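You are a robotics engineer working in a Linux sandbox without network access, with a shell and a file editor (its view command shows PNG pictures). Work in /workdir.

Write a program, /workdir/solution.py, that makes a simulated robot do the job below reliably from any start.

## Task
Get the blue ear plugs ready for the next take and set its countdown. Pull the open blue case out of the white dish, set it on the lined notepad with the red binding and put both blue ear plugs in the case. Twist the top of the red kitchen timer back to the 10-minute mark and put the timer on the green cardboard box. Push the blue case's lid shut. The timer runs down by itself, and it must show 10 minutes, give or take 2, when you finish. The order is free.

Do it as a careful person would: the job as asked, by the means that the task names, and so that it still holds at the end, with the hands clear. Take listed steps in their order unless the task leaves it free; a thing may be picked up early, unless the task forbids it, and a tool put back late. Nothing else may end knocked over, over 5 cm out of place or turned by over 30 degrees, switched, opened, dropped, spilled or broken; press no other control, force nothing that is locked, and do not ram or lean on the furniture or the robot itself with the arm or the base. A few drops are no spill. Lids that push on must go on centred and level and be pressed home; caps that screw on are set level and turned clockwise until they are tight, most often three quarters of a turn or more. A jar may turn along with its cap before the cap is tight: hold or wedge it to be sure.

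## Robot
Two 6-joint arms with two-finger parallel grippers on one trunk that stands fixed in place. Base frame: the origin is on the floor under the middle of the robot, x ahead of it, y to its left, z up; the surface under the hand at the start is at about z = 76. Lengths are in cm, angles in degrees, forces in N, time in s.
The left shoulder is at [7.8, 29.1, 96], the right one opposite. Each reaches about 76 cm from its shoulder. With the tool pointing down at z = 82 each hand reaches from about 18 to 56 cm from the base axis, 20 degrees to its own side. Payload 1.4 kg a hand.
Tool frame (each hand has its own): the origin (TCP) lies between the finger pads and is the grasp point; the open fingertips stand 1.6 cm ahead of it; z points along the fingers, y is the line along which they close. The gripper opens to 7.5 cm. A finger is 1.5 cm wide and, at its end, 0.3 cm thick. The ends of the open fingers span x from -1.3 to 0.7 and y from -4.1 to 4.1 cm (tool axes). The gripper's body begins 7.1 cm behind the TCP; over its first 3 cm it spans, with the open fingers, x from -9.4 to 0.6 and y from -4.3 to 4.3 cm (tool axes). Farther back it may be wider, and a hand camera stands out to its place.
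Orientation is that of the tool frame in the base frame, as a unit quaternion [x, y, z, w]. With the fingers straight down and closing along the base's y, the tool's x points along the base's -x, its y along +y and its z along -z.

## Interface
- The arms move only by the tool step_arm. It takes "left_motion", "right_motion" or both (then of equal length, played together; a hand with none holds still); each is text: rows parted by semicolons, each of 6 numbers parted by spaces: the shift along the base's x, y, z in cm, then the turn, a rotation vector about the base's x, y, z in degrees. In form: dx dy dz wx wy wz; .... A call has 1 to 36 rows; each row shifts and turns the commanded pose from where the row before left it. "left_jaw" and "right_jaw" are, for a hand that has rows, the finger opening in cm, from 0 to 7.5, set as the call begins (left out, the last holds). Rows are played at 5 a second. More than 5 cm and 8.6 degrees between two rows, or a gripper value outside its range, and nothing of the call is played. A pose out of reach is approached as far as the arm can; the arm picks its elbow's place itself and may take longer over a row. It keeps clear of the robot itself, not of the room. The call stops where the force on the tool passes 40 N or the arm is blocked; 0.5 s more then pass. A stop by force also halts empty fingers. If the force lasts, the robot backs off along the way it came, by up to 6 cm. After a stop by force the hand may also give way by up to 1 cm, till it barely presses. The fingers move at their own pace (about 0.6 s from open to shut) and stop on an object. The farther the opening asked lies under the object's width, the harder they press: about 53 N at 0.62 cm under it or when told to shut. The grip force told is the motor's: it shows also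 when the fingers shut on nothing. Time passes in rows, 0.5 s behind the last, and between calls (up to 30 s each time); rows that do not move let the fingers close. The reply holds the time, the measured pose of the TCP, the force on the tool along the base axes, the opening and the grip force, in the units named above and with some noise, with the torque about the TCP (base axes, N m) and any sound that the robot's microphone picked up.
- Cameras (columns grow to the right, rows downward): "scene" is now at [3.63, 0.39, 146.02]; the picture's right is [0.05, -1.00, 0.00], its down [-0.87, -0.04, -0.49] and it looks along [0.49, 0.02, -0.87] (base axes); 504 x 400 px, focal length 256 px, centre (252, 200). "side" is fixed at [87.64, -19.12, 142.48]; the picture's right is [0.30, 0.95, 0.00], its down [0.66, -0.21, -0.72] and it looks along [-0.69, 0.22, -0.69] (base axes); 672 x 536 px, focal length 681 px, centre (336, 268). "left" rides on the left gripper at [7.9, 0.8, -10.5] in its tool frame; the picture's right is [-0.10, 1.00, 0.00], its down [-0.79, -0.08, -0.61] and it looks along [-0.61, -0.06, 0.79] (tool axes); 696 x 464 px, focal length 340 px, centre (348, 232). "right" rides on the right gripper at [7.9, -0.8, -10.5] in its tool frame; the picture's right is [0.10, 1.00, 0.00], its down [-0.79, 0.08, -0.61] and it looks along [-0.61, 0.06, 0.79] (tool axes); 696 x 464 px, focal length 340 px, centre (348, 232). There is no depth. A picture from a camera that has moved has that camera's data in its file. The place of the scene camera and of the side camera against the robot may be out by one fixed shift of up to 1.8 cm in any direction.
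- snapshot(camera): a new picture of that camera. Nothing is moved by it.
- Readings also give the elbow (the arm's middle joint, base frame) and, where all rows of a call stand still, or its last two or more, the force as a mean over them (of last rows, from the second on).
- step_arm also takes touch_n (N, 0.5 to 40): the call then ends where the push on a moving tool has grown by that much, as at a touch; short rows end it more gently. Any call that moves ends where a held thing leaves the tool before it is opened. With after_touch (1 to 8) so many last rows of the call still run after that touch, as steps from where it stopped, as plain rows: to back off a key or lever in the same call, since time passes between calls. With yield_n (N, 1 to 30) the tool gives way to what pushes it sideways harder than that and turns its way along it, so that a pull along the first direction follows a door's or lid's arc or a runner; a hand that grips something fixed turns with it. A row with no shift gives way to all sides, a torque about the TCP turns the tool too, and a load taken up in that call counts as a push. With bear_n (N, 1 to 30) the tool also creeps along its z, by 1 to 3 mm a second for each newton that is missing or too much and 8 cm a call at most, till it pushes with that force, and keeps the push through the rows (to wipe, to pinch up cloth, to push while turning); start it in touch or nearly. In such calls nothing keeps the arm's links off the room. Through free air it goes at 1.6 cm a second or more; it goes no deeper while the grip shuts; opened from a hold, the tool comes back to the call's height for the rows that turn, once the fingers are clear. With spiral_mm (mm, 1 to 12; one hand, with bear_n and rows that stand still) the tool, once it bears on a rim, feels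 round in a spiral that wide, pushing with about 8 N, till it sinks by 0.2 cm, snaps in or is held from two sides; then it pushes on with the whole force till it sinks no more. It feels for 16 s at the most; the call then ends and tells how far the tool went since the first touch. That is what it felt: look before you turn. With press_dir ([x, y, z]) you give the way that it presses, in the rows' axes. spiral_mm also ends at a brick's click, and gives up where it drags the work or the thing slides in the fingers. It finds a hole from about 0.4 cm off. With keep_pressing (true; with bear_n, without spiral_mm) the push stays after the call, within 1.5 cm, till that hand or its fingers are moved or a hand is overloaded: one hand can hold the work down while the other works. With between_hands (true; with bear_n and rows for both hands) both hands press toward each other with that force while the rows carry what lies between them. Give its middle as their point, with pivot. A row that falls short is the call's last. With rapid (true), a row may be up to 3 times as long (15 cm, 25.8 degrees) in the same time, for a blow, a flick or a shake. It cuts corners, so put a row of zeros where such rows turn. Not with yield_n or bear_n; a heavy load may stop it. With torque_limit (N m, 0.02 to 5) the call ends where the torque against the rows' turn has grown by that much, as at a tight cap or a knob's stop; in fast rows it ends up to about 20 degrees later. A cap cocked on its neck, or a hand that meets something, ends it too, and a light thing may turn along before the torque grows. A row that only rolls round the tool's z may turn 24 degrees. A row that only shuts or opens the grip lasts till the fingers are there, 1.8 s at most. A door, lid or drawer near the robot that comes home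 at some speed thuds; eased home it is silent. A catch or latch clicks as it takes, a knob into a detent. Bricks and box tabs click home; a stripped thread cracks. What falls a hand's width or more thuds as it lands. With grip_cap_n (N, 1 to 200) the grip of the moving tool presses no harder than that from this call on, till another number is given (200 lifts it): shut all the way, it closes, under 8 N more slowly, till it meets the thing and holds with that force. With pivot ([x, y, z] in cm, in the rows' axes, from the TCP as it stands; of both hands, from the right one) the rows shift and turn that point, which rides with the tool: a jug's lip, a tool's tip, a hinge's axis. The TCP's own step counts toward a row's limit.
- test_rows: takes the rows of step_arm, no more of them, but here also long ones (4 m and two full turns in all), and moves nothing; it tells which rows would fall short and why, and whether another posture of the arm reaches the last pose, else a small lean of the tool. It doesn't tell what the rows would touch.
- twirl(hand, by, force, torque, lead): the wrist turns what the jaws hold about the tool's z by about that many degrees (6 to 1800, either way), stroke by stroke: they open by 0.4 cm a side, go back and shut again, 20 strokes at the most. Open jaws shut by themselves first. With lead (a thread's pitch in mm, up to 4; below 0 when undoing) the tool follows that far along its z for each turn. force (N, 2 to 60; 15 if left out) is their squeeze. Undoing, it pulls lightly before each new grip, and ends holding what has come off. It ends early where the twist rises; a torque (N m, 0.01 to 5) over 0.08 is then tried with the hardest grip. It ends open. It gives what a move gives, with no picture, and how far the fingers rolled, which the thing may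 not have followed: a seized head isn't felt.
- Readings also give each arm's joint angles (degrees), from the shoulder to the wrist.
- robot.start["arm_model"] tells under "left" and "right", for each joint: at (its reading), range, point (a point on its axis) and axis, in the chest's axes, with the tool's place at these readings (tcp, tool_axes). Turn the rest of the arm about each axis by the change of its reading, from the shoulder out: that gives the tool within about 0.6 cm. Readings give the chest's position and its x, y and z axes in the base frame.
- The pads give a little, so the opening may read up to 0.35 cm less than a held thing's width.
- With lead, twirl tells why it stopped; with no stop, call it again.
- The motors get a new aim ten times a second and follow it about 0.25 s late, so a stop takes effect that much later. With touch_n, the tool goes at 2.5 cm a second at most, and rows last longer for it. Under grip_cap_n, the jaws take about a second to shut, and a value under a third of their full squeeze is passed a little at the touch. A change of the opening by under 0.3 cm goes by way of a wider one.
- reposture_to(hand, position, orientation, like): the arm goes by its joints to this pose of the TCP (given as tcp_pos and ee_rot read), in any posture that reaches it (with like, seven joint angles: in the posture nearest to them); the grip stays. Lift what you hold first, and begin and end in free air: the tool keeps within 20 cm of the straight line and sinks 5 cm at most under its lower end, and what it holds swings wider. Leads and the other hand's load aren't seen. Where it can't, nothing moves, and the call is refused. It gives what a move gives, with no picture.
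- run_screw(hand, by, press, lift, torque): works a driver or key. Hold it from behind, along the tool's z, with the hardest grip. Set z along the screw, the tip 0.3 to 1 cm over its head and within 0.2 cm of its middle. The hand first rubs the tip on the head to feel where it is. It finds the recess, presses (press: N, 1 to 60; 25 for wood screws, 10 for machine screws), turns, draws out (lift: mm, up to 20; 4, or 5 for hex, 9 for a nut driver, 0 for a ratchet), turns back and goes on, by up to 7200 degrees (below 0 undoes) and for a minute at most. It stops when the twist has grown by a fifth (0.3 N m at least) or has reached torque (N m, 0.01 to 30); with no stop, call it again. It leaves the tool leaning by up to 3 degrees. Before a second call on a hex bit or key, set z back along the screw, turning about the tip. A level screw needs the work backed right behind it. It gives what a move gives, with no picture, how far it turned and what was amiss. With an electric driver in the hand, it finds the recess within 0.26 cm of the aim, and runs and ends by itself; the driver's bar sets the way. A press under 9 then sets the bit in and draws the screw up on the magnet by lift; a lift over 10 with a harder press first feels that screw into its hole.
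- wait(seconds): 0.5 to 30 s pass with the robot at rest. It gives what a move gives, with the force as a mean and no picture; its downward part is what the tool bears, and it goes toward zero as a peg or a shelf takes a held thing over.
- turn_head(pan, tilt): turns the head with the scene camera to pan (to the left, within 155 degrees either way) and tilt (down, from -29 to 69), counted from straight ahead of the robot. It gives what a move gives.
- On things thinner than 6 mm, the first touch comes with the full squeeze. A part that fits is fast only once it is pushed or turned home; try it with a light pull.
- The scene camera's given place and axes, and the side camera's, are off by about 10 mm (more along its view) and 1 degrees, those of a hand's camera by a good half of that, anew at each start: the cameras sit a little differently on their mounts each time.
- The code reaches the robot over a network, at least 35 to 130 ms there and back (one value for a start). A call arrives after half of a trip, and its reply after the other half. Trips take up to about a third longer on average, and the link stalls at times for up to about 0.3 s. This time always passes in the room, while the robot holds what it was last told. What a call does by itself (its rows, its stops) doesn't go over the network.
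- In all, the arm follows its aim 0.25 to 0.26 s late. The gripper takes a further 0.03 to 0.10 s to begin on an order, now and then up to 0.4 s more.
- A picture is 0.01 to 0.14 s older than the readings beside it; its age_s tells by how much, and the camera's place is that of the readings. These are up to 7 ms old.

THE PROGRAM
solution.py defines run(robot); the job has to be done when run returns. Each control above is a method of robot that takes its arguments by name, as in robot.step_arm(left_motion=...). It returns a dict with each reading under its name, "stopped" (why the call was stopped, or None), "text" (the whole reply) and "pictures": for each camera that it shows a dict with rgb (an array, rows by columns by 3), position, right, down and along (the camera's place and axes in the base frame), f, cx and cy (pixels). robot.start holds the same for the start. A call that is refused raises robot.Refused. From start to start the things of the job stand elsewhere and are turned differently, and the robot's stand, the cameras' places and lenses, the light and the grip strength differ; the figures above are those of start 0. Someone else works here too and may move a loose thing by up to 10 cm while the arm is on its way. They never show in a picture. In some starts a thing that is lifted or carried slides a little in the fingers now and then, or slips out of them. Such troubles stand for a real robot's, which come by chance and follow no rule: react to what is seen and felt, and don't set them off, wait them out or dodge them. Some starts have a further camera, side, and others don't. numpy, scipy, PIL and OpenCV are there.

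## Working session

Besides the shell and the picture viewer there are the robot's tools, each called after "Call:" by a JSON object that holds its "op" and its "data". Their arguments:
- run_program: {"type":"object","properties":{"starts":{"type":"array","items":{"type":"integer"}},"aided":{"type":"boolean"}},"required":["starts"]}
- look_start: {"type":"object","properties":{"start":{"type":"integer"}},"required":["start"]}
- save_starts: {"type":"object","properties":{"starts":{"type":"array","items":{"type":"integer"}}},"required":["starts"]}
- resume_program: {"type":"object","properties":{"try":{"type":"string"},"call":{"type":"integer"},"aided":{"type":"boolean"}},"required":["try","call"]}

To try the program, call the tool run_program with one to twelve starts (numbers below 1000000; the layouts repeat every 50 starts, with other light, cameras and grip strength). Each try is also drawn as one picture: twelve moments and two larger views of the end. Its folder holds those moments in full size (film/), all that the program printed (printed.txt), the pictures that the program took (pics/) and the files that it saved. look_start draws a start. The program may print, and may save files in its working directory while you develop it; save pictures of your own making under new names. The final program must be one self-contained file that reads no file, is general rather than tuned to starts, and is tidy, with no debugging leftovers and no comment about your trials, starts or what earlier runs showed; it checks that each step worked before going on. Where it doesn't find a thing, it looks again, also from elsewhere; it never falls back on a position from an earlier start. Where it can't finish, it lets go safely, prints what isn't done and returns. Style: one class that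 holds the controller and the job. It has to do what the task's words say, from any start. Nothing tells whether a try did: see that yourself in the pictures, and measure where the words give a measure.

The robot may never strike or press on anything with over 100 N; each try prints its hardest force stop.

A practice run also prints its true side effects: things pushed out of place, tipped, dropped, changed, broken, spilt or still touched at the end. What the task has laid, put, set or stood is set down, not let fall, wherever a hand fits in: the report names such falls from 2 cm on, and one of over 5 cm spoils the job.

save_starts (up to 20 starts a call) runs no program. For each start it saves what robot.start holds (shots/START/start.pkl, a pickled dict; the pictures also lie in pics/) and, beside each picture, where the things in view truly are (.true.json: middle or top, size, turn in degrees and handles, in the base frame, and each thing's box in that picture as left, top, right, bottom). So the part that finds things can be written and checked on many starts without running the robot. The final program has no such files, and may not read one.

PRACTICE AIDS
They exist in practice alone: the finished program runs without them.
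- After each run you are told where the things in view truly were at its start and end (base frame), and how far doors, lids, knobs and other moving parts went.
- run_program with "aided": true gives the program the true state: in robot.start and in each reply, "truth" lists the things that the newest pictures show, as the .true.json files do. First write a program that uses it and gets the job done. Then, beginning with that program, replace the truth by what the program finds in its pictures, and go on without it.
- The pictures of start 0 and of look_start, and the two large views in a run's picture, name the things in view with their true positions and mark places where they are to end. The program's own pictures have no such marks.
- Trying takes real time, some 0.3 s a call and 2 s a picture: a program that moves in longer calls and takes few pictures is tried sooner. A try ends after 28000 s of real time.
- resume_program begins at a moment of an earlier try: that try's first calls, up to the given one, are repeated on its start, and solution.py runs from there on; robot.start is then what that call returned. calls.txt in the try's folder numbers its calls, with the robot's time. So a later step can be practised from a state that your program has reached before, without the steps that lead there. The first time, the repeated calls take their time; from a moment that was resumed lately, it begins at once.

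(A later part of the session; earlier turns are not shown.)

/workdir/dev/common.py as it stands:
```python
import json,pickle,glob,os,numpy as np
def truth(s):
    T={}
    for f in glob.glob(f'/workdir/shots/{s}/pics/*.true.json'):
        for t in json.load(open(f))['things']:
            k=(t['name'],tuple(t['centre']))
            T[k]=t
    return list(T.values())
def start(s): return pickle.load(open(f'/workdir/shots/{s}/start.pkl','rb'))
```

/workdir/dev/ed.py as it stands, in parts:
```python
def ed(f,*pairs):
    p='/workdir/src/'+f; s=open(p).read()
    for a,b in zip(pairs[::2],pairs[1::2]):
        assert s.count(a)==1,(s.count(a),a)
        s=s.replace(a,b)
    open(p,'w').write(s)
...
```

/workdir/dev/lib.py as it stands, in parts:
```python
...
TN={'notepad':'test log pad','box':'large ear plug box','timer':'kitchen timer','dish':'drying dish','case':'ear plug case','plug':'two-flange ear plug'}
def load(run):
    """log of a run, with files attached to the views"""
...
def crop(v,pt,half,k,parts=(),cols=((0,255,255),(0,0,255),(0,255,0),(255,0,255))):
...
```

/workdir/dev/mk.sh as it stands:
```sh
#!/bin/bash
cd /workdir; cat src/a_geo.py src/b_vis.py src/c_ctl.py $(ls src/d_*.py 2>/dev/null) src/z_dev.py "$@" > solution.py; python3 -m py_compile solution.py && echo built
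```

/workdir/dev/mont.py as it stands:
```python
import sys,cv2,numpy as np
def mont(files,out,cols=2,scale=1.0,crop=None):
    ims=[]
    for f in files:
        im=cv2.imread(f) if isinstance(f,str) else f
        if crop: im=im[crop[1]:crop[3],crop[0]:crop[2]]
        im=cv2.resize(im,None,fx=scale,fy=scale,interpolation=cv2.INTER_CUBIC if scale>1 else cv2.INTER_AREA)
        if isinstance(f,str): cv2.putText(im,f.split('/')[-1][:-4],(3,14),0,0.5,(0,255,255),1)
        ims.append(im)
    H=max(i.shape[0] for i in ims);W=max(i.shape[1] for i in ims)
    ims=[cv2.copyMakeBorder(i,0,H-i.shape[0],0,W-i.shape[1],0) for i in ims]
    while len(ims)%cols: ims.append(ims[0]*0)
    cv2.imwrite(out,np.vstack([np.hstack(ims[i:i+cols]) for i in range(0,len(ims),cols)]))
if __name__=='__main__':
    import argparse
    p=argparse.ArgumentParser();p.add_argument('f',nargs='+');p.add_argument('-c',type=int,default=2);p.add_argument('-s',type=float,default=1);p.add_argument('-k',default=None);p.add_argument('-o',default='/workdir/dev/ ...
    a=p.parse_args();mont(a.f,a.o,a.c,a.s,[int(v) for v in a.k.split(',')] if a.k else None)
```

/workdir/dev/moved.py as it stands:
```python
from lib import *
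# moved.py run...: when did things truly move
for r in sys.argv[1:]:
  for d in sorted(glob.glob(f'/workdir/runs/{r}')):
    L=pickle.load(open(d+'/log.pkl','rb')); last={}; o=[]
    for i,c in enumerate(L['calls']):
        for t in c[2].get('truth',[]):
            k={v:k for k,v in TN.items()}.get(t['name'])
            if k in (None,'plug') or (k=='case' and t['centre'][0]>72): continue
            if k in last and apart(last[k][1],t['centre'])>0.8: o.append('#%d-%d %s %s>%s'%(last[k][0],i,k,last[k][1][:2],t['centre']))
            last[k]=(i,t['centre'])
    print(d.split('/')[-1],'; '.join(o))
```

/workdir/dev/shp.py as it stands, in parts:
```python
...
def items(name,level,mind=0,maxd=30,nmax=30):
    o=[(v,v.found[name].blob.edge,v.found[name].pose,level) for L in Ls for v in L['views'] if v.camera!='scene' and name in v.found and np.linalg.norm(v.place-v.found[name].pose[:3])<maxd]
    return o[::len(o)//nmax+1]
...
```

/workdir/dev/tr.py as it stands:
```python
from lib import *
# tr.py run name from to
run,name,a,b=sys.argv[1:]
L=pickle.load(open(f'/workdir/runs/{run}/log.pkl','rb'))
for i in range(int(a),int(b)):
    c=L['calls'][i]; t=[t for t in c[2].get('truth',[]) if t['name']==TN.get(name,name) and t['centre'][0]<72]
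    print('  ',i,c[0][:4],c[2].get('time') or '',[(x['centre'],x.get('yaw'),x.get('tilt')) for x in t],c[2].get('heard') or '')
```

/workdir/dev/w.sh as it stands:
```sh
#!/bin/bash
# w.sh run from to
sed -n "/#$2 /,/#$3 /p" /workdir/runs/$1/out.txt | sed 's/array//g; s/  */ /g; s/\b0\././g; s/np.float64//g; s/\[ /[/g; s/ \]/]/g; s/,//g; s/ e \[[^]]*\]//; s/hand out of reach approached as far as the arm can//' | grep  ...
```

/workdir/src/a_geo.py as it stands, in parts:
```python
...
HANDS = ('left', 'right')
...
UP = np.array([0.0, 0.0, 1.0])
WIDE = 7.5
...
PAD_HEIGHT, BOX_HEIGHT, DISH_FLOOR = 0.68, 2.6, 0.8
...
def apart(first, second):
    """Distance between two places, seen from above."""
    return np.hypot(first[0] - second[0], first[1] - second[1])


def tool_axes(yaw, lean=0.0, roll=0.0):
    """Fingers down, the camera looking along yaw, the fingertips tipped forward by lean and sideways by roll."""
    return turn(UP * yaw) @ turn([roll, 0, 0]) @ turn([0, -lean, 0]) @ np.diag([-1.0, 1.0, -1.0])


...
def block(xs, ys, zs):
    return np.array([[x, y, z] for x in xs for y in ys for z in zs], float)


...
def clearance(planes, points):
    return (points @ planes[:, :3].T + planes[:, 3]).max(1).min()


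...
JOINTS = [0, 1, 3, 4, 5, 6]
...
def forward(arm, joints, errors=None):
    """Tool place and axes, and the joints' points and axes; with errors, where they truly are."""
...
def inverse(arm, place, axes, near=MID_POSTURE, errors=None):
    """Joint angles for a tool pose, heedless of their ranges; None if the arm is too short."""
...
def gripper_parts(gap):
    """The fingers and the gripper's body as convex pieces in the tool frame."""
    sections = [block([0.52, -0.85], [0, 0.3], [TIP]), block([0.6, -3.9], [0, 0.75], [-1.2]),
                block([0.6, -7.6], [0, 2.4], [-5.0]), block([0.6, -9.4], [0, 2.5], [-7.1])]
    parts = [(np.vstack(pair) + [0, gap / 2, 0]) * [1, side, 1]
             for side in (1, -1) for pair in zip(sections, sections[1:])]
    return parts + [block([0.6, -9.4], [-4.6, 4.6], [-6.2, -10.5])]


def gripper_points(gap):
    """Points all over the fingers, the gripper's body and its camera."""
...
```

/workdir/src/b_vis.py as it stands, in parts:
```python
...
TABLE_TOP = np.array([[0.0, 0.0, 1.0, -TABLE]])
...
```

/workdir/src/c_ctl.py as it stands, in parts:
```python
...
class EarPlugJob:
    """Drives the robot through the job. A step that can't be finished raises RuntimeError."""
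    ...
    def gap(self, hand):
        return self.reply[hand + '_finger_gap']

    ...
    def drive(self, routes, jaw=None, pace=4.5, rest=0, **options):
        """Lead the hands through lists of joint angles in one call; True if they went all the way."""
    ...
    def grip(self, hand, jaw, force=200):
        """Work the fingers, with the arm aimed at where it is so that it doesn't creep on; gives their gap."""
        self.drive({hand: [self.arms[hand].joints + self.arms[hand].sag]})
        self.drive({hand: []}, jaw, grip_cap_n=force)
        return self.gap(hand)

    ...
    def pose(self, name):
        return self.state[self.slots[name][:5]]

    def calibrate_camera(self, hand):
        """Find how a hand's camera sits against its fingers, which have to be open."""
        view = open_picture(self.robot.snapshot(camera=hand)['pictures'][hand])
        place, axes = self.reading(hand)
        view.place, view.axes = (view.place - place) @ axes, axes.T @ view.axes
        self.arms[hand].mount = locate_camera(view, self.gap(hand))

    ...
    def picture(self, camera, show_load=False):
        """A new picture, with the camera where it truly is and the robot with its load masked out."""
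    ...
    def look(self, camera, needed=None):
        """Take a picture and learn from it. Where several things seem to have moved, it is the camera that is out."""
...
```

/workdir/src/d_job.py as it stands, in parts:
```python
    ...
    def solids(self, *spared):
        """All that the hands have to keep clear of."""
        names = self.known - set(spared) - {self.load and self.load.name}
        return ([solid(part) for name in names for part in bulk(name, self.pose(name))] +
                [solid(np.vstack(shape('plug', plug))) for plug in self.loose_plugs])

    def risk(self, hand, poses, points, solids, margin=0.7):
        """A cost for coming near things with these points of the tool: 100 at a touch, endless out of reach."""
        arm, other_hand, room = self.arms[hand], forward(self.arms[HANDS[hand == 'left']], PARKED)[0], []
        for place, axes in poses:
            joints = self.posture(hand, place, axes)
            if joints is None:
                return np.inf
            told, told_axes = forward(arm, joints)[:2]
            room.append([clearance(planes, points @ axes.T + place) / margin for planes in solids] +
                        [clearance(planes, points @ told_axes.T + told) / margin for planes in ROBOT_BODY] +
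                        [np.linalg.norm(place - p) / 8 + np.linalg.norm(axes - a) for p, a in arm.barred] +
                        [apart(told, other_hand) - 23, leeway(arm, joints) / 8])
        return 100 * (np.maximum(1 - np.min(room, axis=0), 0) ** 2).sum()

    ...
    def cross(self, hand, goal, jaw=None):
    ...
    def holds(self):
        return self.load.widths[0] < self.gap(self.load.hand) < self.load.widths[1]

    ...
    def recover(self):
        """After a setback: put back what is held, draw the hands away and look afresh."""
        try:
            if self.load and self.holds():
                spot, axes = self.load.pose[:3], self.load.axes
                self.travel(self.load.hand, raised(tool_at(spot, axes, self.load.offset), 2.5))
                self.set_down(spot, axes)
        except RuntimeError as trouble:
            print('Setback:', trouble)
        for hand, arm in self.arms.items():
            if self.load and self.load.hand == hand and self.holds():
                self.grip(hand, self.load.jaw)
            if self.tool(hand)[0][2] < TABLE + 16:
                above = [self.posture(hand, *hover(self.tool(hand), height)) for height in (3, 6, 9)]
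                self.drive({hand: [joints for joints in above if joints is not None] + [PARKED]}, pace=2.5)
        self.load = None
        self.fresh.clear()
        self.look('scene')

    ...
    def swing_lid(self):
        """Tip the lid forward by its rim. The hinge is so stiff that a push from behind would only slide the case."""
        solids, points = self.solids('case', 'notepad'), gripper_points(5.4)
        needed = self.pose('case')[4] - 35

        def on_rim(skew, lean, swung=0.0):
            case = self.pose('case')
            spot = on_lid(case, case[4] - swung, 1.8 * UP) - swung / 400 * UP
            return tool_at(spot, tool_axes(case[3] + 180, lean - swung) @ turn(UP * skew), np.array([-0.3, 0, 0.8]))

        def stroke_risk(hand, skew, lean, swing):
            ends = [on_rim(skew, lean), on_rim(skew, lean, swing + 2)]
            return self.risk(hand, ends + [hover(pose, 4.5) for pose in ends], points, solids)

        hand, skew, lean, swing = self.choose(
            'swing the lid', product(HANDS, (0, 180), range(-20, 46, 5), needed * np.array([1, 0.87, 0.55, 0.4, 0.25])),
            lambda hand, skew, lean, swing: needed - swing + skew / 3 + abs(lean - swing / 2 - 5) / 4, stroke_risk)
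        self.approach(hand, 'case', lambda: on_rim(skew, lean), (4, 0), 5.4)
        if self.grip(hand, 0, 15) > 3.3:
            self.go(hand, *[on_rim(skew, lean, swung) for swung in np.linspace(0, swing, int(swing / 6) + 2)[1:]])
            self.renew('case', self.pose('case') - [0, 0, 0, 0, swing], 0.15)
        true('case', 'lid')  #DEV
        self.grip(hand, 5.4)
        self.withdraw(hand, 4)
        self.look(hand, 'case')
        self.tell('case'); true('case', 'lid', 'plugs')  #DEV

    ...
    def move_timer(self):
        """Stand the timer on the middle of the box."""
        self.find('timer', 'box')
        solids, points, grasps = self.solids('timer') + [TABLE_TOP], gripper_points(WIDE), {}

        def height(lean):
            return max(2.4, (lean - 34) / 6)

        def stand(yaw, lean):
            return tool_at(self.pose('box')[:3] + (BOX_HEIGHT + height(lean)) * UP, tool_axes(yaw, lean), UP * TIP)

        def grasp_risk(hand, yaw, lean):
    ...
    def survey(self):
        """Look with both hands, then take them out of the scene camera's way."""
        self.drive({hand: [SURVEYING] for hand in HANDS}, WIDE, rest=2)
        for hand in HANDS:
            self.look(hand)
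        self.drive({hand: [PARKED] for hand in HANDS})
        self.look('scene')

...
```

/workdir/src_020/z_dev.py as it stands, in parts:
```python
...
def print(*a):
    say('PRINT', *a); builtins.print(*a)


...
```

```bash
cd /workdir/dev && python3 moved.py 022_start78 022_start67 | cut -c1-400; cd ..; n=121; dev/w.sh 022_start78 $((n-5)) $((n+3)) 170; cat > dev/knock.py <<'E'
from lib import *
# knock.py first [last]: tilts of things that stand, small shifts of things that should stay
a=int(sys.argv[1]);b=int(sys.argv[2]) if len(sys.argv)>2 else 999
for d in sorted(glob.glob('/workdir/runs/*_start*')):
    if not a<=int(d.split('/')[-1][:3])<=b: continue
    L=pickle.load(open(d+'/log.pkl','rb')); first={};worst={};shift={}
    for i,c in enumerate(L['calls']):
        for t in c[2].get('truth',[]):
            k={v:k for k,v in TN.items()}.get(t['name'],t['name'])
            if k in ('plug','dial','ear plug case lid') or t['centre'][0]>72: continue
            f=first.setdefault(k,t)
            if k in TN and t.get('tilt',0)>worst.get(k,(5,))[0]: worst[k]=(t['tilt'],i)
            s=apart(f['centre'],t['centre'])
            if k not in ('case','timer') and s>shift.get(k,(0.35,))[0]+0.1: shift[k]=(round(float(s),1),i)
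    if worst or shift: print(d.split('/')[-1],'tilt',worst,'shift',shift)
E
cd dev; python3 knock.py 20
```

```text
022_start78 #23-24 case [59.9, 9.0]>[42.9, 14.7, 79.7]; #118-119 timer [46.1, -15.5]>[46.4, -16.3, 77.7]; #119-120 timer [46.4, -16.3]>[48.8, -24.1, 77.7]; #145-146 timer [48.8, -24.0]>[47.8, -24.2, 78.8]; #146-147 timer [47.8, -24.2]>[63.1, -14.0, 81.7]
022_start67 #22-23 case [54.9, 4.1]>[32.1, -1.6, 79.1]; #121-122 timer [41.0, -20.1]>[42.1, -14.0, 77.7]; #122-123 timer [42.1, -14.0]>[42.3, -12.7, 77.7]; #123-124 timer [42.3, -12.7]>[42.5, -11.7, 77.7]; #135-136 timer [42.0, -12.0]>[51.6, -16.1, 81.8]
 #116 look left dis(1) cas(0) not(-9) plugs [] .4s
 EST case [43.74 15.2 76.66 171.77 .99]
 TRUE case [43.1 14.8 77.5] -99.0 0 | lid [43.2 14.8 78.7] -.0 | plugs [43.5 15.7 77.5] -15.0 59 | plugs [43.3 14.6 77.4] 170.0 54 
STEP read_timer
 choose look at the timer ('right' 0 25) 44
#117 t=151.2 l [26.32 48.97 102.46] y-31 l5 F [1.9 .2 .1] gap 7.49 .0 
#118 t=155.2 r [45.21 -14.97 85.25] y0 l25 F [-4.8 -3.6 -.2] gap 7.49 .2 
 #119 look right box(1) !tim(71) tim(-0) dis(3) plugs [] .3s
 dial {'mark': (181.0) 'past': (4.833333333333334) 'q': (.8831340963574699) 'tens': ([.3  .95 .66 .66 .35 .37])}
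 TRUE timer [46.4 -16.3 77.7] -91.0 0 | dial [46.4 -16.3 80.8] 88.7
STEP twist_timer
 choose twist the timer ('right' 0 0) 0
#120 t=157.2 r [46.84 -15.5 85.79] y-13 l-0 F [-3.0 -.7 -1.2] gap 7.49 .0 
 #121 look right box(3) dis(2) plugs [] .3s
PRINT Setback: the timer is not to be seen where it was
#122 t=162.9 r [27.51 -48.61 103.35] y35 l6 F [3.2 -1.3 2.3] gap 7.49 .1 
 #123 look scene box(-2) !tim(37) tim(-1) dis(0) not(-5) plugs [] .2s
STEP twist_timer
 choose twist the timer ('right' 0 0) 7
#124 t=166.8 r [49.48 -23.87 85.81] y-13 l-0 F [-10.4 -1.2 .1] gap 7.49 .1 
020_start13 tilt {'case': (46, 93)} shift {}
020_start15 tilt {'case': (12, 90)} shift {}
020_start19 tilt {'case': (7, 88)} shift {}
020_start20 tilt {'case': (34, 100)} shift {}
020_start28 tilt {'case': (8, 96)} shift {}
020_start7 tilt {'case': (12, 93)} shift {}
021_start22 tilt {'case': (21, 96)} shift {}
021_start23 tilt {'case': (6, 100)} shift {}
021_start25 tilt {'case': (26, 35)} shift {}
021_start29 tilt {'case': (39, 103)} shift {}
021_start33 tilt {'case': (7, 89)} shift {}
021_start35 tilt {'case': (7, 94)} shift {}
021_start36 tilt {'case': (6, 86)} shift {}
022_start51 tilt {'case': (6, 106)} shift {}
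022_start75 tilt {'case': (13, 63)} shift {}
022_start76 tilt {'case': (86, 110)} shift {}
022_start82 tilt {'case': (6, 96)} shift {}
```

```bash
cd /workdir; for x in "020_start13 93" "020_start20 100" "021_start29 103" "021_start22 96" "020_start15 90"; do set -- $x; grep 'choose swing' runs/$1/out.txt | sed 's/np.float64//' | tr '\n' ' '; echo; dev/w.sh $1 $(($2-1)) $(($2+1)) 150; (cd dev; python3 tr.py $1 case $(($2-1)) $(($2+3)) | tr '\n' ' '); echo; done; dev/w.sh 022_start75 57 64 150
```

```text
   choose swing the lid ('left', 0, 40, (46.13049302621366)) 41 
#92 t=107.5 l [36.37 8.44 80.65] y-33 l39 F [-.9 1.7 .6] gap 3.71 12.4 
#93 t=109.8 l [37.79 7.48 81.2] y-33 l-7 F [-6.9 4.6 .4] gap 3.71 11.9 
 TRUE case [39.1 6.5 78.6] -123.0 46 | lid [37.6 7.4 79.8] 28.0
#94 t=110.6 l [37.77 7.46 81.24] y-33 l-7 F [.3 .1 .3] gap 3.71 11.9 
   92 step 107.5 [([39.5, 6.4, 77.5], -123.0, 0)]     93 step 109.8 [([39.1, 6.5, 78.6], -123.0, 46)]     94 step 110.6 [([39.1, 6.5, 78.6], -123.0, 46)]     95 step 111.6 [([40.4, 5.7, 77.5], -117.0, 0)]  
   choose swing the lid ('right', 0, 45, (74.47865432762194)) 15 
#99 t=115.0 r [38.61 3.66 80.89] y-39 l-30 F [-1.2 -.7 2.4] gap 3.7 14.9 
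 TRUE case [39.1 3.1 78.3] -128.0 30 | lid [38.4 3.8 79.8] 15.9
#100 t=115.8 r [38.58 3.66 80.87] y-39 l-30 F [4.1 2.2 .6] gap 3.7 14.7 
#101 t=116.8 r [38.56 3.66 80.86] y-39 l-30 F [-1.3 .0 .0] gap 5.4 .1 
   99 step 115.0 [([39.1, 3.1, 78.3], -128.0, 30)]     100 step 115.8 [([39.1, 3.1, 78.4], -128.0, 34)]     101 step 116.8 [([39.6, 2.8, 77.5], -127.0, 0)]     102 step 118.4 [([39.6, 2.8, 77.5], -127.0, 0)]  
   choose swing the lid ('left', 0, 45, (46.091114956833074)) 42 
#102 t=150.0 l [40.59 8.39 81.5] y-33 l-2 F [-8.2 4.3 .5] gap 3.69 14.3 
 TRUE case [42.5 6.8 78.4] -122.0 35 | lid [41.0 7.7 80.0] 38.7
#103 t=150.8 l [40.55 8.4 81.47] y-33 l-2 F [2.1 -2.8 .8] gap 3.69 13.9 
#104 t=151.5 l [40.42 8.41 81.52] y-33 l-2 F [-.7 1.0 -.4] gap 5.39 .1 
   102 step 150.0 [([42.5, 6.8, 78.4], -122.0, 35)]     103 step 150.8 [([42.5, 6.8, 78.5], -122.0, 39)]     104 step 151.5 [([43.3, 6.2, 77.5], -122.0, 0)]     105 step 152.9 [([43.3, 6.2, 77.5], -122.0, 0)]  
   choose swing the lid ('right', 0, 45, (73.79153426095193)) 26    choose swing the lid ('left', 0, 35, (46.95322676648509)) 40    choose swing the lid ('left', 0, 15, (18.082765533838632)) 0 
#95 t=121.0 l [33.08 7.43 81.33] y-34 l-12 F [-4.0 2.0 1.1] gap 3.72 14.1 
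 TRUE case [35.9 6.4 78.0] -123.0 18 | lid [34.3 7.4 80.3] 55.6
#96 t=121.8 l [33.05 7.42 81.37] y-34 l-13 F [4.5 -4.6 1.2] gap 3.72 14.2 
#97 t=122.8 l [33.01 7.4 81.29] y-34 l-13 F [2.6 -1.1 .3] gap 5.42 .1 
   95 step 121.0 [([35.9, 6.4, 78.0], -123.0, 18)]     96 step 121.8 [([35.8, 6.5, 78.1], -123.0, 21)]     97 step 122.8 [([36.4, 6.2, 77.5], -121.0, 0)]     98 step 124.2 [([36.4, 6.2, 77.5], -121.0, 0)]  
   choose swing the lid ('left', 0, 30, (46.43575624285368)) 38    choose swing the lid ('left', 0, 20, (29.292921343644622)) 0 
#89 t=111.3 l [32.96 15.68 81.43] y-32 l-17 F [-4.6 3.3 1.7] gap 3.72 13.3 
 TRUE case [34.8 14.7 77.8] -124.0 11 | lid [33.3 15.8 80.3] 63.3
#90 t=112.1 l [32.97 15.68 81.47] y-32 l-17 F [1.9 .5 .8] gap 3.72 13.7 
#91 t=113.1 l [33.01 15.68 81.44] y-32 l-17 F [1.7 -.9 .9] gap 5.42 .0 
   89 step 111.3 [([34.8, 14.7, 77.8], -124.0, 11)]     90 step 112.1 [([34.8, 14.7, 77.9], -123.0, 12)]     91 step 113.1 [([35.0, 14.5, 77.5], -124.0, 0)]     92 step 114.5 [([35.0, 14.5, 77.5], -124.0, 0)]  
 #57 look left dis(1) not(-4) plugs [([21.6 7.6])] .3s
 plug [21.59 7.58 75.94 342.47 -7.46]
 choose take a plug to the case ('right' 0 -8 0) 26
 berth (0 -8 0)
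#58 t=70.5 l [26.38 47.8 101.86] y-32 l6 F [-2.7 -3.9 -5.0] gap 7.51 .0 
#59 t=75.5 r [22.01 7.52 82.13] y-18 l-8 F [-4.7 -8.4 1.0] gap 2.62 .0 
 #60 look right tim(1) plugs [([21.4 7.9])] .4s
 plug [21.38 7.9 76.06 343.12 -9.06]
#61 t=77.1 r [21.54 7.9 79.81] y-17 l-8 F [-.1 .1 2.2] gap 2.62 .1 
 settle [-. .05 -.07]
 #62 look right plugs [([21.4 7.9])] .1s
 plug [21.36 7.93 76.1 342.97 -8.62]
#63 t=78.2 r [21.38 7.82 77.91] y-17 l-8 F [1.6 .7 2.2] gap 2.62 .0 
 settle [-.02 -.1 -.02]
 TRUE plugs [21.8 7.4 76.6] -17.0 7 | plugs [36.1 4.0 78.1] 135.0 35 
#65 t=79.1 r [21.43 7.8 77.95] y-17 l-8 F [1.8 1.7 .6] gap 2.62 .2 
#66 t=80.8 r [21.42 7.8 77.94] y-17 l-8 F [1.4 .0 .2] gap .81 9.6 
#67 t=82.0 r [21.43 7.68 80.35] y-17 l-8 F [3.4 5.4 -2.6] gap .81 9.1 
 middle [-.09 . 1.28]
 choose get there (0 -4) 4
#69 t=84.4 r [34.61 3.87 84.24] y-35 l-8 F [-9.0 -6.2 -1.0] gap .81 9.1 
 #70 look right tim(1) dis(1) !cas(133) cas(-0) not(-10) plugs [] .5s
#71 t=86.3 r [35.72 3.39 81.19] y-30 l-8 F [-8.5 -7.0 .8] gap .81 9.0 
 settle [. .01 .14]
 #72 look right tim(0) dis(0) cas(0) not(-8) plugs [] .5s
#73 t=87.6 r [35.65 3.5 80.57] y-30 l-8 F [.3 -1.0 2.0] gap .81 9.3 
 settle [.03 .08 .11]
#74 t=88.4 r [35.57 3.44 79.78] y-29 l-8 F [.8 .0 1.7] gap .81 9.1 
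 settle [-.05 .03 .02]
 RELEASE side -.5 est [-.06 -.51 1.82] true [.25 .37 .8] yaw 172 tilt 14
 TRUE plugs [35.9 3.1 78.6] -34.0 12 | plugs [36.5 3.8 77.5] 143.0 14 | case [36.1 3.6 77.5] -120.0 0 
#76 t=89.3 r [35.55 3.39 79.72] y-29 l-8 F [1.5 .6 -.4] gap .81 9.0 
#77 t=90.2 r [35.54 3.41 79.72] y-29 l-8 F [3.1 1.8 .6] gap 1.32 .1 
 TRUE plugs [36.0 2.8 77.4] -14.0 21 | plugs [36.5 3.8 77.5] 143.0 13 | case [36.0 3.5 77.5] -119.0 0 
#78 t=91.6 r [35.54 3.18 84.61] y-29 l-8 F [.1 .3 -2.0] gap 1.32 .0 
 choose look into the case ('right' 0 0) 3
#79 t=92.8 r [38.58 3.2 85.66] y-30 l0 F [-9.4 -7.1 -1.1] gap 5.37 .1 
 #80 look right tim(0) dis(2) !cas(48) cas(-0) not(-8) plugs [] .6s
 INSIDE [(.62) (.44)] [([-.25 -.5  .  351.]) ([-.4  .65 .  198.])]
 TRUE plugs [35.8 2.5 77.4] -15.0 20 | plugs [36.3 3.5 77.4] 139.0 15 | case [35.8 3.2 77.5] -122.0 0 
STEP shut_lid
 choose swing the lid ('right' 0 30 (47.34797193154019)) 39
#81 t=97.5 r [31.03 6.34 84.44] y-32 l30 F [5.0 9.0 -.2] gap 5.37 .2 
 #82 look right box(2) tim(1) dis(7) cas(1) not(-9) plugs [] .3s
#83 t=99.6 r [32.03 5.75 80.52] y-32 l30 F [-.4 .1 2.1] gap 5.37 .1 
 settle [-.14 .09 .02]
 #84 look right box(3) tim(1) cas(4) not(-23) plugs [] .5s
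#85 t=100.9 r [31.91 5.96 80.57] y-31 l30 F [1.7 5.1 .5] gap 5.37 .1 
#86 t=102.7 r [31.92 5.93 80.54] y-31 l30 F [-.1 1.1 .4] gap 3.73 8.9 
#87 t=104.9 r [33.92 4.51 81.44] y-32 l-18 F [-7.9 -5.6 1.6] gap 3.73 9.5 
 TRUE case [36.0 3.1 77.6] -122.0 2 | lid [34.5 4.1 80.4] 75.4
#88 t=105.7 r [33.89 4.55 81.52] y-32 l-18 F [4.2 3.2 .2] gap 3.73 9.2 
#89 t=106.6 r [33.92 4.53 81.5] y-32 l-18 F [1.6 2.3 .5] gap 5.43 .1 
#90 t=108.0 r [34.19 4.1 85.28] y-32 l-18 F [-2.6 -2.6 -3.0] gap 5.43 .2 
 #91 look right tim(0) cas(0) not(-9) plugs [] .6s
 EST case [35.7 3.42 76.72 147.6 75.19]
 TRUE case [36.0 3.1 77.5] -122.0 0 | lid [34.6 4.0 80.4] 74.2 | plugs [35.9 2.3 77.4] -16.0 19 | plugs [36.5 3.3 77.4] 139.0 19 
STEP shut_lid
 choose swing the lid ('right' 0 25 (40.19287611575632)) 0
#92 t=110.9 r [32.86 5.19 84.89] y-32 l25 F [5.0 7.6 .4] gap 5.43 .0 
 #93 look right box(2) tim(0) dis(2) cas(1) not(-9) plugs [] .5s
#94 t=113.2 r [33.72 4.71 81.04] y-32 l25 F [-1.0 -.1 2.6] gap 5.43 .1 
 settle [-.02 .03 .05]
 #95 look right box(1) tim(0) dis(4) cas(2) not(-9) plugs [] .6s
#96 t=114.6 r [33.74 4.9 81.16] y-32 l25 F [.5 1.6 -1.0] gap 5.43 .1 
#97 t=116.6 r [33.58 4.7 81.02] y-32 l25 F [-1.4 -3.1 -.1] gap 3.7 13.4 
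#98 t=118.6 r [35.14 3.65 80.59] y-32 l-15 F [-5.0 -3.6 .9] gap 3.7 13.5 
 TRUE case [36.1 3.0 77.6] -122.0 2 | lid [35.7 3.2 79.8] 32.1
#99 t=119.3 r [35.17 3.69 80.61] y-32 l-15 F [1.2 .9 .4] gap 3.7 13.6 
#100 t=120.5 r [35.17 3.69 80.61] y-32 l-15 F [2.2 1.9 .7] gap 5.4 .1 
#101 t=121.9 r [35.58 3.52 84.47] y-33 l-15 F [7.4 5.4 -.8] gap 5.4 .1 
 #102 look right tim(-0) dis(1) cas(0) not(-2) plugs [] .5s
 EST case [35.9 3.29 76.66 148.44 35.26]
 TRUE case [36.1 3.0 77.5] -122.0 0 | lid [35.8 3.2 79.7] 30.7 | plugs [36.0 2.3 77.4] -15.0 19 | plugs [36.6 3.3 77.4] 140.0 19 
STEP shut_lid
 choose press the lid ('right' 0 10) 0
#103 t=124.2 r [35.26 3.7 84.69] y-32 l10 F [.2 -1.8 -.2] gap 5.4 .1 
 #104 look right box(1) tim(0) dis(2) cas(1) not(-9) plugs [] .5s
#105 t=125.5 r [35.33 3.53 84.66] y-32 l10 F [2.0 2.1 1.3] gap 5.4 .1 
#106 t=126.6 r [35.29 3.55 84.64] y-32 l10 F [-.7 -1.4 -.5] gap .0 26.9 
#107 t=130.1 r [36.32 3.56 80.38] y-31 l10 F [-3.1 -2.4 8.5] gap .0 27.2 {'heard': 'click'}
#108 t=131.6 r [35.83 3.24 83.57] y-31 l10 F [-3.3 -5.2 -1.8] gap .0 26.8 
#109 t=132.4 r [35.87 3.29 83.53] y-31 l10 F [4.8 5.1 .2] gap .0 26.6 
#110 t=134.4 r [35.94 3.22 83.53] y-31 l10 F [2.1 1.8 -.2] gap 7.48 .0 
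 #111 look right box(1) tim(0) dis(0) cas(0) not(-11) plugs [] .6s
 EST case [35.83 3.37 76.66 148.79 1.53]
 TRUE case [36.0 3.0 77.5] -121.0 0 | lid [36.1 3.0 78.7] -.0 | plugs [36.0 2.3 77.4] -15.0 19 | plugs [36.5 3.3 77.4] 140.0 19 
STEP read_timer
 choose look at the timer ('right' 0 25) 34
 choose get there (1 0) 5
#112 t=137.6 r [34.29 -14.49 85.44] y0 l25 F [4.6 3.7 -.3] gap 7.48 .0 
 #113 look right box(0) tim(1) dis(2) cas(0) plugs [] .4s
 dial {'mark': (180.0) 'past': (5.166666666666668) 'q': (.7705059110538296) 'tens': ([.09 .6  .33 .4  .26 .25])}
 TRUE timer [36.0 -15.0 77.7] -90.0 0 | dial [36.0 -15.0 80.8] 90.5
#114 t=138.9 r [34.41 -14.58 85.57] y-0 l25 F [2.0 2.2 -.2] gap 7.48 .2 
 #115 look right box(1) tim(0) dis(3) cas(0) plugs [] .5s
#116 t=141.0 r [35.17 -14.79 81.52] y-0 l25 F [-.5 .5 2.4] gap 7.48 .0 
 settle [.01 -.14 -.23]
#117 t=141.9 r [35.04 -14.75 81.72] y0 l25 F [.9 .1 -2.7] gap 7.48 .0 
 settle [-.12 -.1 -.03]
 #118 look right box(3) tim(1) plugs [] .5s
#119 t=143.2 r [35.29 -14.67 81.76] y-0 l25 F [3.4 2.5 -1.7] gap 7.48 .1 
 settle [.12 -.03 .01]
 dial {'mark': (180.5) 'past': (5.0) 'q': (.9136642276862827) 'tens': ([.47 1.43 .81 .48 .48 .3])}
 TRUE timer [36.0 -15.0 77.7] -90.0 0 | dial [36.0 -15.0 80.8] 89.9
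#120 t=144.7 r [34.48 -14.73 85.25] y0 l26 F [.9 -.7 -2.7] gap 7.48 .1 
STEP twist_timer
 choose twist the timer ('right' 0 0) 0
#121 t=146.6 r [35.64 -14.74 85.56] y-13 l-0 F [-7.0 -2.9 .2] gap 7.48 .0 
 #122 look right tim(0) dis(1) cas(2) plugs [] .4s
#123 t=148.7 r [35.8 -14.66 81.84] y-13 l0 F [-.7 .2 2.2] gap 7.48 .0 
 settle [-.03 .01 -.06]
 #124 look right tim(0) plugs [] .1s
#125 t=149.6 r [35.71 -14.7 81.88] y-14 l0 F [-2.4 -2.0 -.7] gap 7.48 .1 
 settle [-.13 -.03 -.02]
#126 t=150.4 r [35.69 -14.65 81.9] y-14 l0 F [2.5 1.0 -.5] gap 7.48 .0 
#127 t=151.5 r [35.7 -14.63 81.87] y-14 l0 F [-.4 -.3 .0] gap 6.1 32.8 
#128 t=155.0 r [35.62 -14.62 81.7] y13 l-0 F [-1.1 .4 14.6] gap 6.08 32.8 
#129 t=155.7 r [35.64 -14.64 81.85] y13 l-0 F [1.4 1.8 .9] gap 6.08 32.9 
#130 t=156.7 r [35.51 -14.71 81.68] y13 l-0 F [1.3 .2 .3] gap 7.48 .1 
#131 t=158.1 r [35.45 -14.73 84.64] y13 l-0 F [-.3 -.7 -2.0] gap 7.48 .0 
 #132 look right box(1) tim(0) cas(1) plugs [] .4s
 dial {'mark': (180.5) 'past': (.5) 'q': (.8860757980923125) 'tens': ([.15 .45 .29 .36 .39 .26])}
 TRUE timer [36.0 -15.1 77.7] -90.0 0 | dial [36.0 -15.1 80.8] 62.6
STEP move_timer
 choose take the timer to the box ('right' 20 18) 21
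#133 t=162.2 r [54.7 -10.2 88.48] y20 l18 F [-12.9 -5.0 -3.6] gap 7.48 .3 
 #134 look right box(0) dis(1) plugs [] .2s
#135 t=164.7 r [34.48 -14.76 85.78] y10 l18 F [5.8 2.2 -.3] gap 7.48 .1 
 #136 look right box(1) tim(0) cas(0) plugs [] .5s
#137 t=167.3 r [35.12 -14.68 79.71] y10 l18 F [-2.5 -1.7 2.5] gap 7.48 .1 
 settle [-.17 .09 -.13]
#138 t=168.1 r [35.1 -14.83 79.75] y10 l18 F [-2.0 -1.8 -1.3] gap 7.48 .1 
 settle [-.19 -.06 -.1]
#139 t=168.8 r [35.15 -14.83 79.8] y10 l18 F [-3.6 -.6 .3] gap 7.48 .1 
 settle [-.14 -.06 -.05]
 #140 look right box(2) tim(2) cas(-0) plugs [] .3s
#141 t=169.9 r [35.29 -14.71 79.88] y10 l18 F [3.8 2.3 -1.3] gap 7.48 .0 
 settle [-.01 .06 .08]
#142 t=170.7 r [35.28 -14.65 79.86] y10 l18 F [.7 .2 -.9] gap 7.48 .1 
#143 t=171.8 r [35.2 -14.69 79.87] y10 l18 F [2.0 .6 .7] gap 6.13 30.7 
#144 t=172.8 r [34.89 -14.94 81.51] y10 l17 F [-3.9 -1.7 -3.7] gap 6.13 30.2 
 choose get there (1 0) 3
#145 t=175.5 r [55.33 -10.24 83.81] y20 l17 F [-12.2 -4.1 -1.8] gap 6.13 29.8 
 #146 look scene not(-1) plugs [] .2s
 #147 look right box(1) plugs [] .2s
 green .9375
#148 t=176.8 r [55.26 -10.15 82.75] y20 l17 F [2.0 .9 -1.7] gap 6.13 30.3 
#149 t=178.1 r [55.32 -10.05 82.41] y20 l18 F [12.1 5.5 3.3] gap 6.13 30.2 
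#150 t=178.9 r [55.27 -10.14 82.49] y20 l17 F [.0 .4 .6] gap 6.13 30.2 
#151 t=179.8 r [55.33 -10.1 82.42] y20 l18 F [4.5 1.0 1.1] gap 7.51 .0 
#152 t=181.4 r [54.4 -10.53 88.21] y20 l17 F [1.1 .3 -2.1] gap 7.51 .2 
 #153 look right tim(-0) dis(3) plugs [] .2s
 dial {'mark': (193.5) 'past': (.16666666666666607) 'q': (.6937848200279735) 'tens': ([.22 .52 .3  .36 .3  .14])}
 TRUE timer [55.9 -10.6 80.3] -80.0 0 | dial [55.9 -10.6 83.4] 61.0
#154 t=182.5 l [26.38 47.86 102.03] y-31 l6 F [3.0 2.9 2.0] gap 7.51 .1 
#155 t=186.9 r [26.6 -47.54 102.6] y30 l7 F [-.5 1.7 -2.9] gap 7.51 .1 
#156 t=189.9 l [35.55 14.6 98.95] y-8 l18 F [-1.5 2.3 -1.0] gap 7.51 .0 
#156 t=189.9 r [35.03 -13.66 99.21] y8 l19 F [-3.0 -2.7 -2.0] gap 7.51 .1 
 #157 look left tim(0) dis(2) plugs [] .3s
 #158 look right tim(0) dis(1) cas(1) not(-2) plugs [] .5s
#159 t=193.3 l [26.48 48.01 101.82] y-31 l6 F [4.4 3.0 2.2] gap 7.51 .0 
#159 t=193.3 r [26.73 -47.45 102.51] y30 l7 F [3.1 -.6 1.1] gap 7.51 .0 
 #160 look scene tim(0) not(-2) plugs [] .2s
PRINT Done; the timer shows 10.0 minutes.
```

```bash
cd /workdir; cat > dev/w.sh <<'E'
#!/bin/bash
# w.sh run from to
awk -v a=$2 -v b=$3 '{ if (match($0,/^ *#[0-9]+/)) { s=substr($0,RSTART,RLENGTH); sub(/ *#/,"",s); n=s+0 } if (n>=a && n<=b) print }' /workdir/runs/$1/out.txt | sed 's/array//g; s/  */ /g; s/\b0\././g; s/np.float64//g; s/\[ /[/g; s/ \]/]/g; s/,//g; s/ e \[[^]]*\]//; s/hand out of reach approached as far as the arm can//' | grep -v 'choose get there (0 0) 0' | cut -c1-${4:-220}
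E
ls runs/022_start75/film runs/021_start25/film | tr '\n' ' '; cd dev; python3 tr.py 022_start75 case 59 69 | tr '\n' ' '; cat > t1.py <<'E'
from lib import *
for run,ns,off in (('022_start75',(60,62,64),(0.44,-0.53,0)),('021_start25',(32,34,36),(0.37,-0.3,0))):
  L=load(run)
  for n in ns:
    v=L['by'][n]; p,R=v.tool; p=p+off
    t=[t for t in L['calls'][n][2]['truth'] if t['name']=='ear plug case lid' and t['centre'][0]<70][0]
    c=np.array(t['centre']);a=np.array(t['axis']);u=np.array(t['handles'][0])-c;u/=np.linalg.norm(u)
    P=np.array([c+1.89*(np.cos(k)*u+np.sin(k)*a) for k in np.radians([-90,-45,0,45,90])])
    print(run,n,((P-p)@R).round(1).tolist())
E
python3 t1.py
```

```text
runs/021_start25/film: 00_0s.png 01_12s.png 02_29s.png 03_47s.png 04_64s.png 05_78s.png 06_102s.png 07_121s.png 08_145s.png 09_172s.png 10_191s.png 11_211s.png  runs/022_start75/film: 00_0s.png 01_17s.png 02_28s.png 03_47s.png 04_66s.png 05_81s.png 06_97s.png 07_111s.png 08_132s.png 09_157s.png 10_176s.png 11_193s.png    59 step 75.5 [([34.9, 4.4, 77.5], -126.0, 0)]     60 snap  [([34.9, 4.4, 77.5], -126.0, 0)]     61 step 77.1 [([34.9, 4.4, 77.5], -126.0, 0)]     62 snap  [([34.9, 4.4, 77.5], -126.0, 0)]     63 step 78.2 [([35.6, 3.8, 77.9], -126.0, 13)]     64 snap  [([35.6, 3.8, 77.9], -126.0, 13)]     65 step 79.1 [([35.6, 3.8, 77.9], -126.0, 13)]     66 step 80.8 [([35.8, 3.7, 77.9], -120.0, 12)]     67 step 82.0 [([36.1, 3.6, 77.5], -120.0, 0)]     68 snap  [([36.1, 3.6, 77.5], -120.0, 0)]  022_start75 60 [[-10.3, 4.1, 0.7], [-9.3, 3.7, -0.3], [-8.6, 2.5, -0.7], [-8.5, 1.2, -0.2], [-9.1, 0.5, 0.9]]
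022_start75 62 [[-10.6, 3.7, -1.7], [-9.6, 3.4, -2.8], [-8.9, 2.2, -3.1], [-8.8, 0.9, -2.6], [-9.4, 0.2, -1.5]]
022_start75 64 [[-10.8, 3.7, -3.3], [-9.7, 3.5, -4.1], [-8.9, 2.3, -4.4], [-8.9, 0.9, -3.9], [-9.7, 0.1, -3.0]]
021_start25 32 [[-8.3, 2.5, 0.8], [-7.3, 2.6, -0.3], [-6.1, 1.9, -0.6], [-5.3, 0.9, 0.0], [-5.5, 0.0, 1.2]]
021_start25 34 [[-8.2, 2.5, -1.5], [-7.2, 2.7, -2.5], [-5.9, 2.0, -2.8], [-5.2, 0.9, -2.2], [-5.3, 0.1, -1.1]]
021_start25 36 [[-9.0, 2.0, -2.6], [-7.8, 2.5, -3.1], [-6.4, 2.0, -3.2], [-5.7, 0.8, -2.8], [-6.1, -0.4, -2.1]]
```

View /workdir/runs/022_start75/film/05_81s.png

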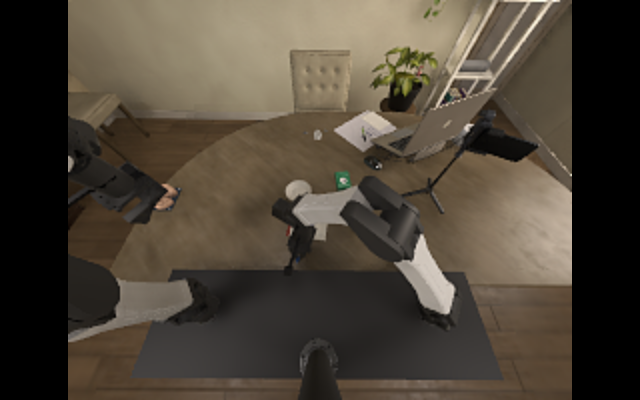

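```bash
cd /workdir; cat > dev/x_prof.py <<'E'
def _prof(self):
    self.drive({hand: [] for hand in HANDS}, WIDE, rest=3)
    for hand in HANDS:
        self.calibrate_camera(hand); self.look(hand)
    self.survey()
    self.cross('right', (np.array([38, -6, 92.0]), tool_axes(0, 0)), 2.6)
    self.cross('left', (np.array([42, 14, 94.0]), tool_axes(-85, 45)), WIDE)
    self.picture('left')
    self.cross('right', (np.array([42, -8, 92.0]), tool_axes(90, 0)), 2.6)
    self.picture('left')
EarPlugJob.run = _prof
E
dev/mk.sh dev/x_prof.py
```

```text
built
```

Call:
{"op": "run_program", "data": {"starts": [3], "aided": true}}

```text
start 3: the program ran to its end; ended at 21 s after 15 calls; force stops 0; side effects: none; picture: runs/023_start3/film.png
truly, at the start (base frame, cm): ear plug case middle [55.0, 14.0, 77.6], turned -90.0 degrees; test log pad middle [40.1, 2.4, 76.3], turned -87.0 degrees; two-flange ear plug middle [35.6, 22.0, 76.5], turned -85.0 degrees; two-flange ear plug middle [28.7, -7.5, 76.6], turned -10.0 degrees; dial middle [41.0, -10.0, 80.8], turned to 104.2 degrees (shut 0.0, open 355.0); kitchen timer middle [41.0, -10.0, 77.7], turned -90.0 degrees; large ear plug box middle [66.4, -6.9, 77.3], turned -84.0 degrees; ear plug case lid middle [51.7, 14.0, 80.1], turned to 120.0 degrees (shut 0.0, open 170.0); drying dish middle [55.0, 14.0, 77.2], turned -90.0 degrees; table tripod middle [55.1, -37.8, 94.2], turned -90.0 degrees; pocket camera middle [55.0, -40.1, 109.4], turned -112.0 degrees; camera swivel arm middle [55.6, -38.5, 114.3], turned to -0.0 degrees (shut -90.0, open 90.0); mobile phone middle [50.3, -45.5, 108.4], turned -112.0 degrees; camera head middle [55.3, -39.6, 114.6], turned to -0.0 degrees (shut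 -45.0, open 45.0); camera cable middle [66.4, -33.1, 89.2]; right mouse button middle [69.8, -20.4, 78.5], slid to -0.0 (shut 0.0, open 0.1)
truly, at the end (base frame, cm): ear plug case middle [55.0, 14.0, 77.6], turned -90.0 degrees; test log pad middle [40.1, 2.4, 76.3], turned -87.0 degrees; two-flange ear plug middle [35.6, 22.0, 76.5], turned -85.0 degrees; two-flange ear plug middle [28.7, -7.5, 76.6], turned -10.0 degrees; dial middle [41.0, -10.0, 80.8], turned to 102.2 degrees (shut 0.0, open 355.0); kitchen timer middle [41.0, -10.0, 77.7], turned -90.0 degrees; large ear plug box middle [66.4, -6.9, 77.3], turned -84.0 degrees; ear plug case lid middle [51.7, 14.0, 80.1], turned to 120.0 degrees (shut 0.0, open 170.0); drying dish middle [55.0, 14.0, 77.2], turned -90.0 degrees; right mouse button middle [69.8, -20.4, 78.5], slid to -0.0 (shut 0.0, open 0.1); mouse wheel middle [70.5, -21.6, 78.4], turned to -0.0 degrees (shut 0.0, open 360.0); table tripod middle [55.1, -37.8, 94.2], turned -90.0 degrees; camera cable middle [66.4, -33.1, 89.2]; left mouse button middle [71.6, -22.6, 78.5], slid to -0.0 (shut 0.0, open 0.1); laptop power plug middle [71.3, -26.8, 83.8], turned -154.0 degrees; computer mouse middle [72.4, -20.1, 77.7], turned -141.0 degrees
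truly, parts that move: dial turns from 0 (shut) to 355 (open) degrees: 104.2 at the start, 102.2 to 104.2 on the way, 102.2 at the end; ear plug case lid turns from 0 (shut) to 170 (open) degrees: 120 at the start, 120 to 120 on the way, 120 at the end; camera swivel arm turns from -90 (shut) to 90 (open) degrees: -0 at the start, -0 to -0 on the way, -0 at the end; camera head turns from -45 (shut) to 45 (open) degrees: -0 at the start, -0 to -0 on the way, -0 at the end; right mouse button slides from 0 (shut) to 1 (open) mm: -0 at the start, -0 to -0 on the way, -0 at the end; mouse wheel turns from 0 (shut) to 360 (open) degrees: -0 at the start, -0 to -0 on the way, -0 at the end; left mouse button slides from 0 (shut) to 1 (open) mm: -0 at the start, -0 to -0 on the way, -0 at the end
```

```bash
cd /workdir/dev; ./mk.sh; cat > t1.py <<'E'
from lib import *
L=load('023_start3'); ims=[]
arm=L['arms']['right']; e=L['state'][L['slots']['right']]
for v in L['views'][-2:]:
    r=[c[2] for c in L['calls'][:v.n] if c[0]=='step_arm'][-1]
    j=inverse(arm,np.array(r['right_tcp_pos']),Rotation.from_quat(r['right_ee_rot']).as_matrix(),np.array(r['right_joint angles'])[JOINTS])
    p,R=forward(arm,j,e)[:2]
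    im=crop(v,p+R@[-2,0,-6],130,2.4,[[q@R.T+p for q in gripper_parts(2.6)]])
    ims.append((255*(im[::-1,::-1]/255)**0.6).astype(np.uint8))
mont(ims,'m.png',2)
E
python3 t1.py
```

```text
built
```

View /workdir/dev/m.png

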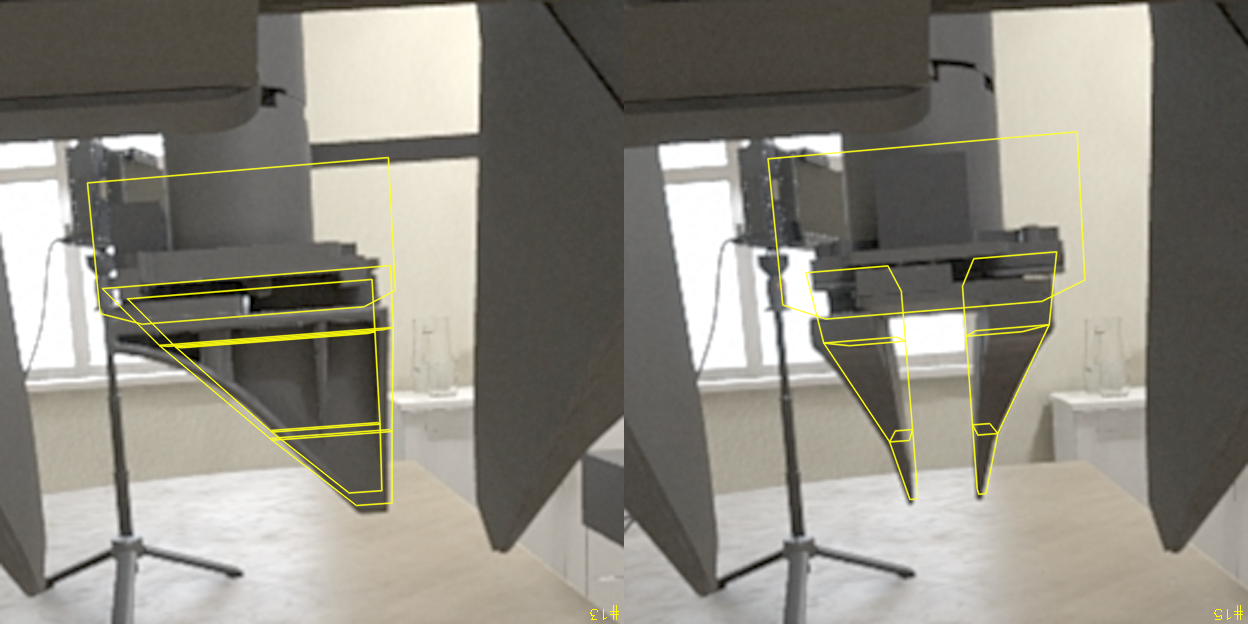

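```bash
cd /workdir/dev && cat > e1.py <<'E'
from ed import *
ed('a_geo.py',
"block([0.6, -3.9], [0, 0.75], [-1.2]),\n                block([0.6, -7.6], [0, 2.4], [-5.0]), block([0.6, -9.4], [0, 2.5], [-7.1])]",
"block([0.6, -4.6], [0, 0.75], [-1.2]),\n                block([0.6, -9.4], [0, 2.4], [-4.8]), block([0.6, -9.4], [0, 2.5], [-7.1])]")
ed('d_job.py',
"""            room.append([clearance(planes, points @ axes.T + place) / margin for planes in solids] +
""","""            room.append([clearance(planes, points @ axes.T + place) / margin for planes in solids] +
                        [clearance(TABLE_TOP, points[points[:, 2] < -2] @ axes.T + place) - PAD_HEIGHT] +
""",
"self.solids('timer') + [TABLE_TOP], gripper_points(WIDE), {}","self.solids('timer'), gripper_points(WIDE), {}",
"""            if self.load and self.load.hand == hand and self.holds():
                self.grip(hand, self.load.jaw)
""","""            if arm.jaw == 0 and self.gap(hand) > 0.2:
                self.grip(hand, min(self.gap(hand) + 1.6, WIDE))
""",
"needed = self.pose('case')[4] - 35","needed = self.pose('case')[4] - 32",
"1.8 * UP) - swung / 400 * UP","1.8 * UP) + min(swung / 25, 0.4) * UP")
E
python3 e1.py && ./mk.sh
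```

```text
built
```

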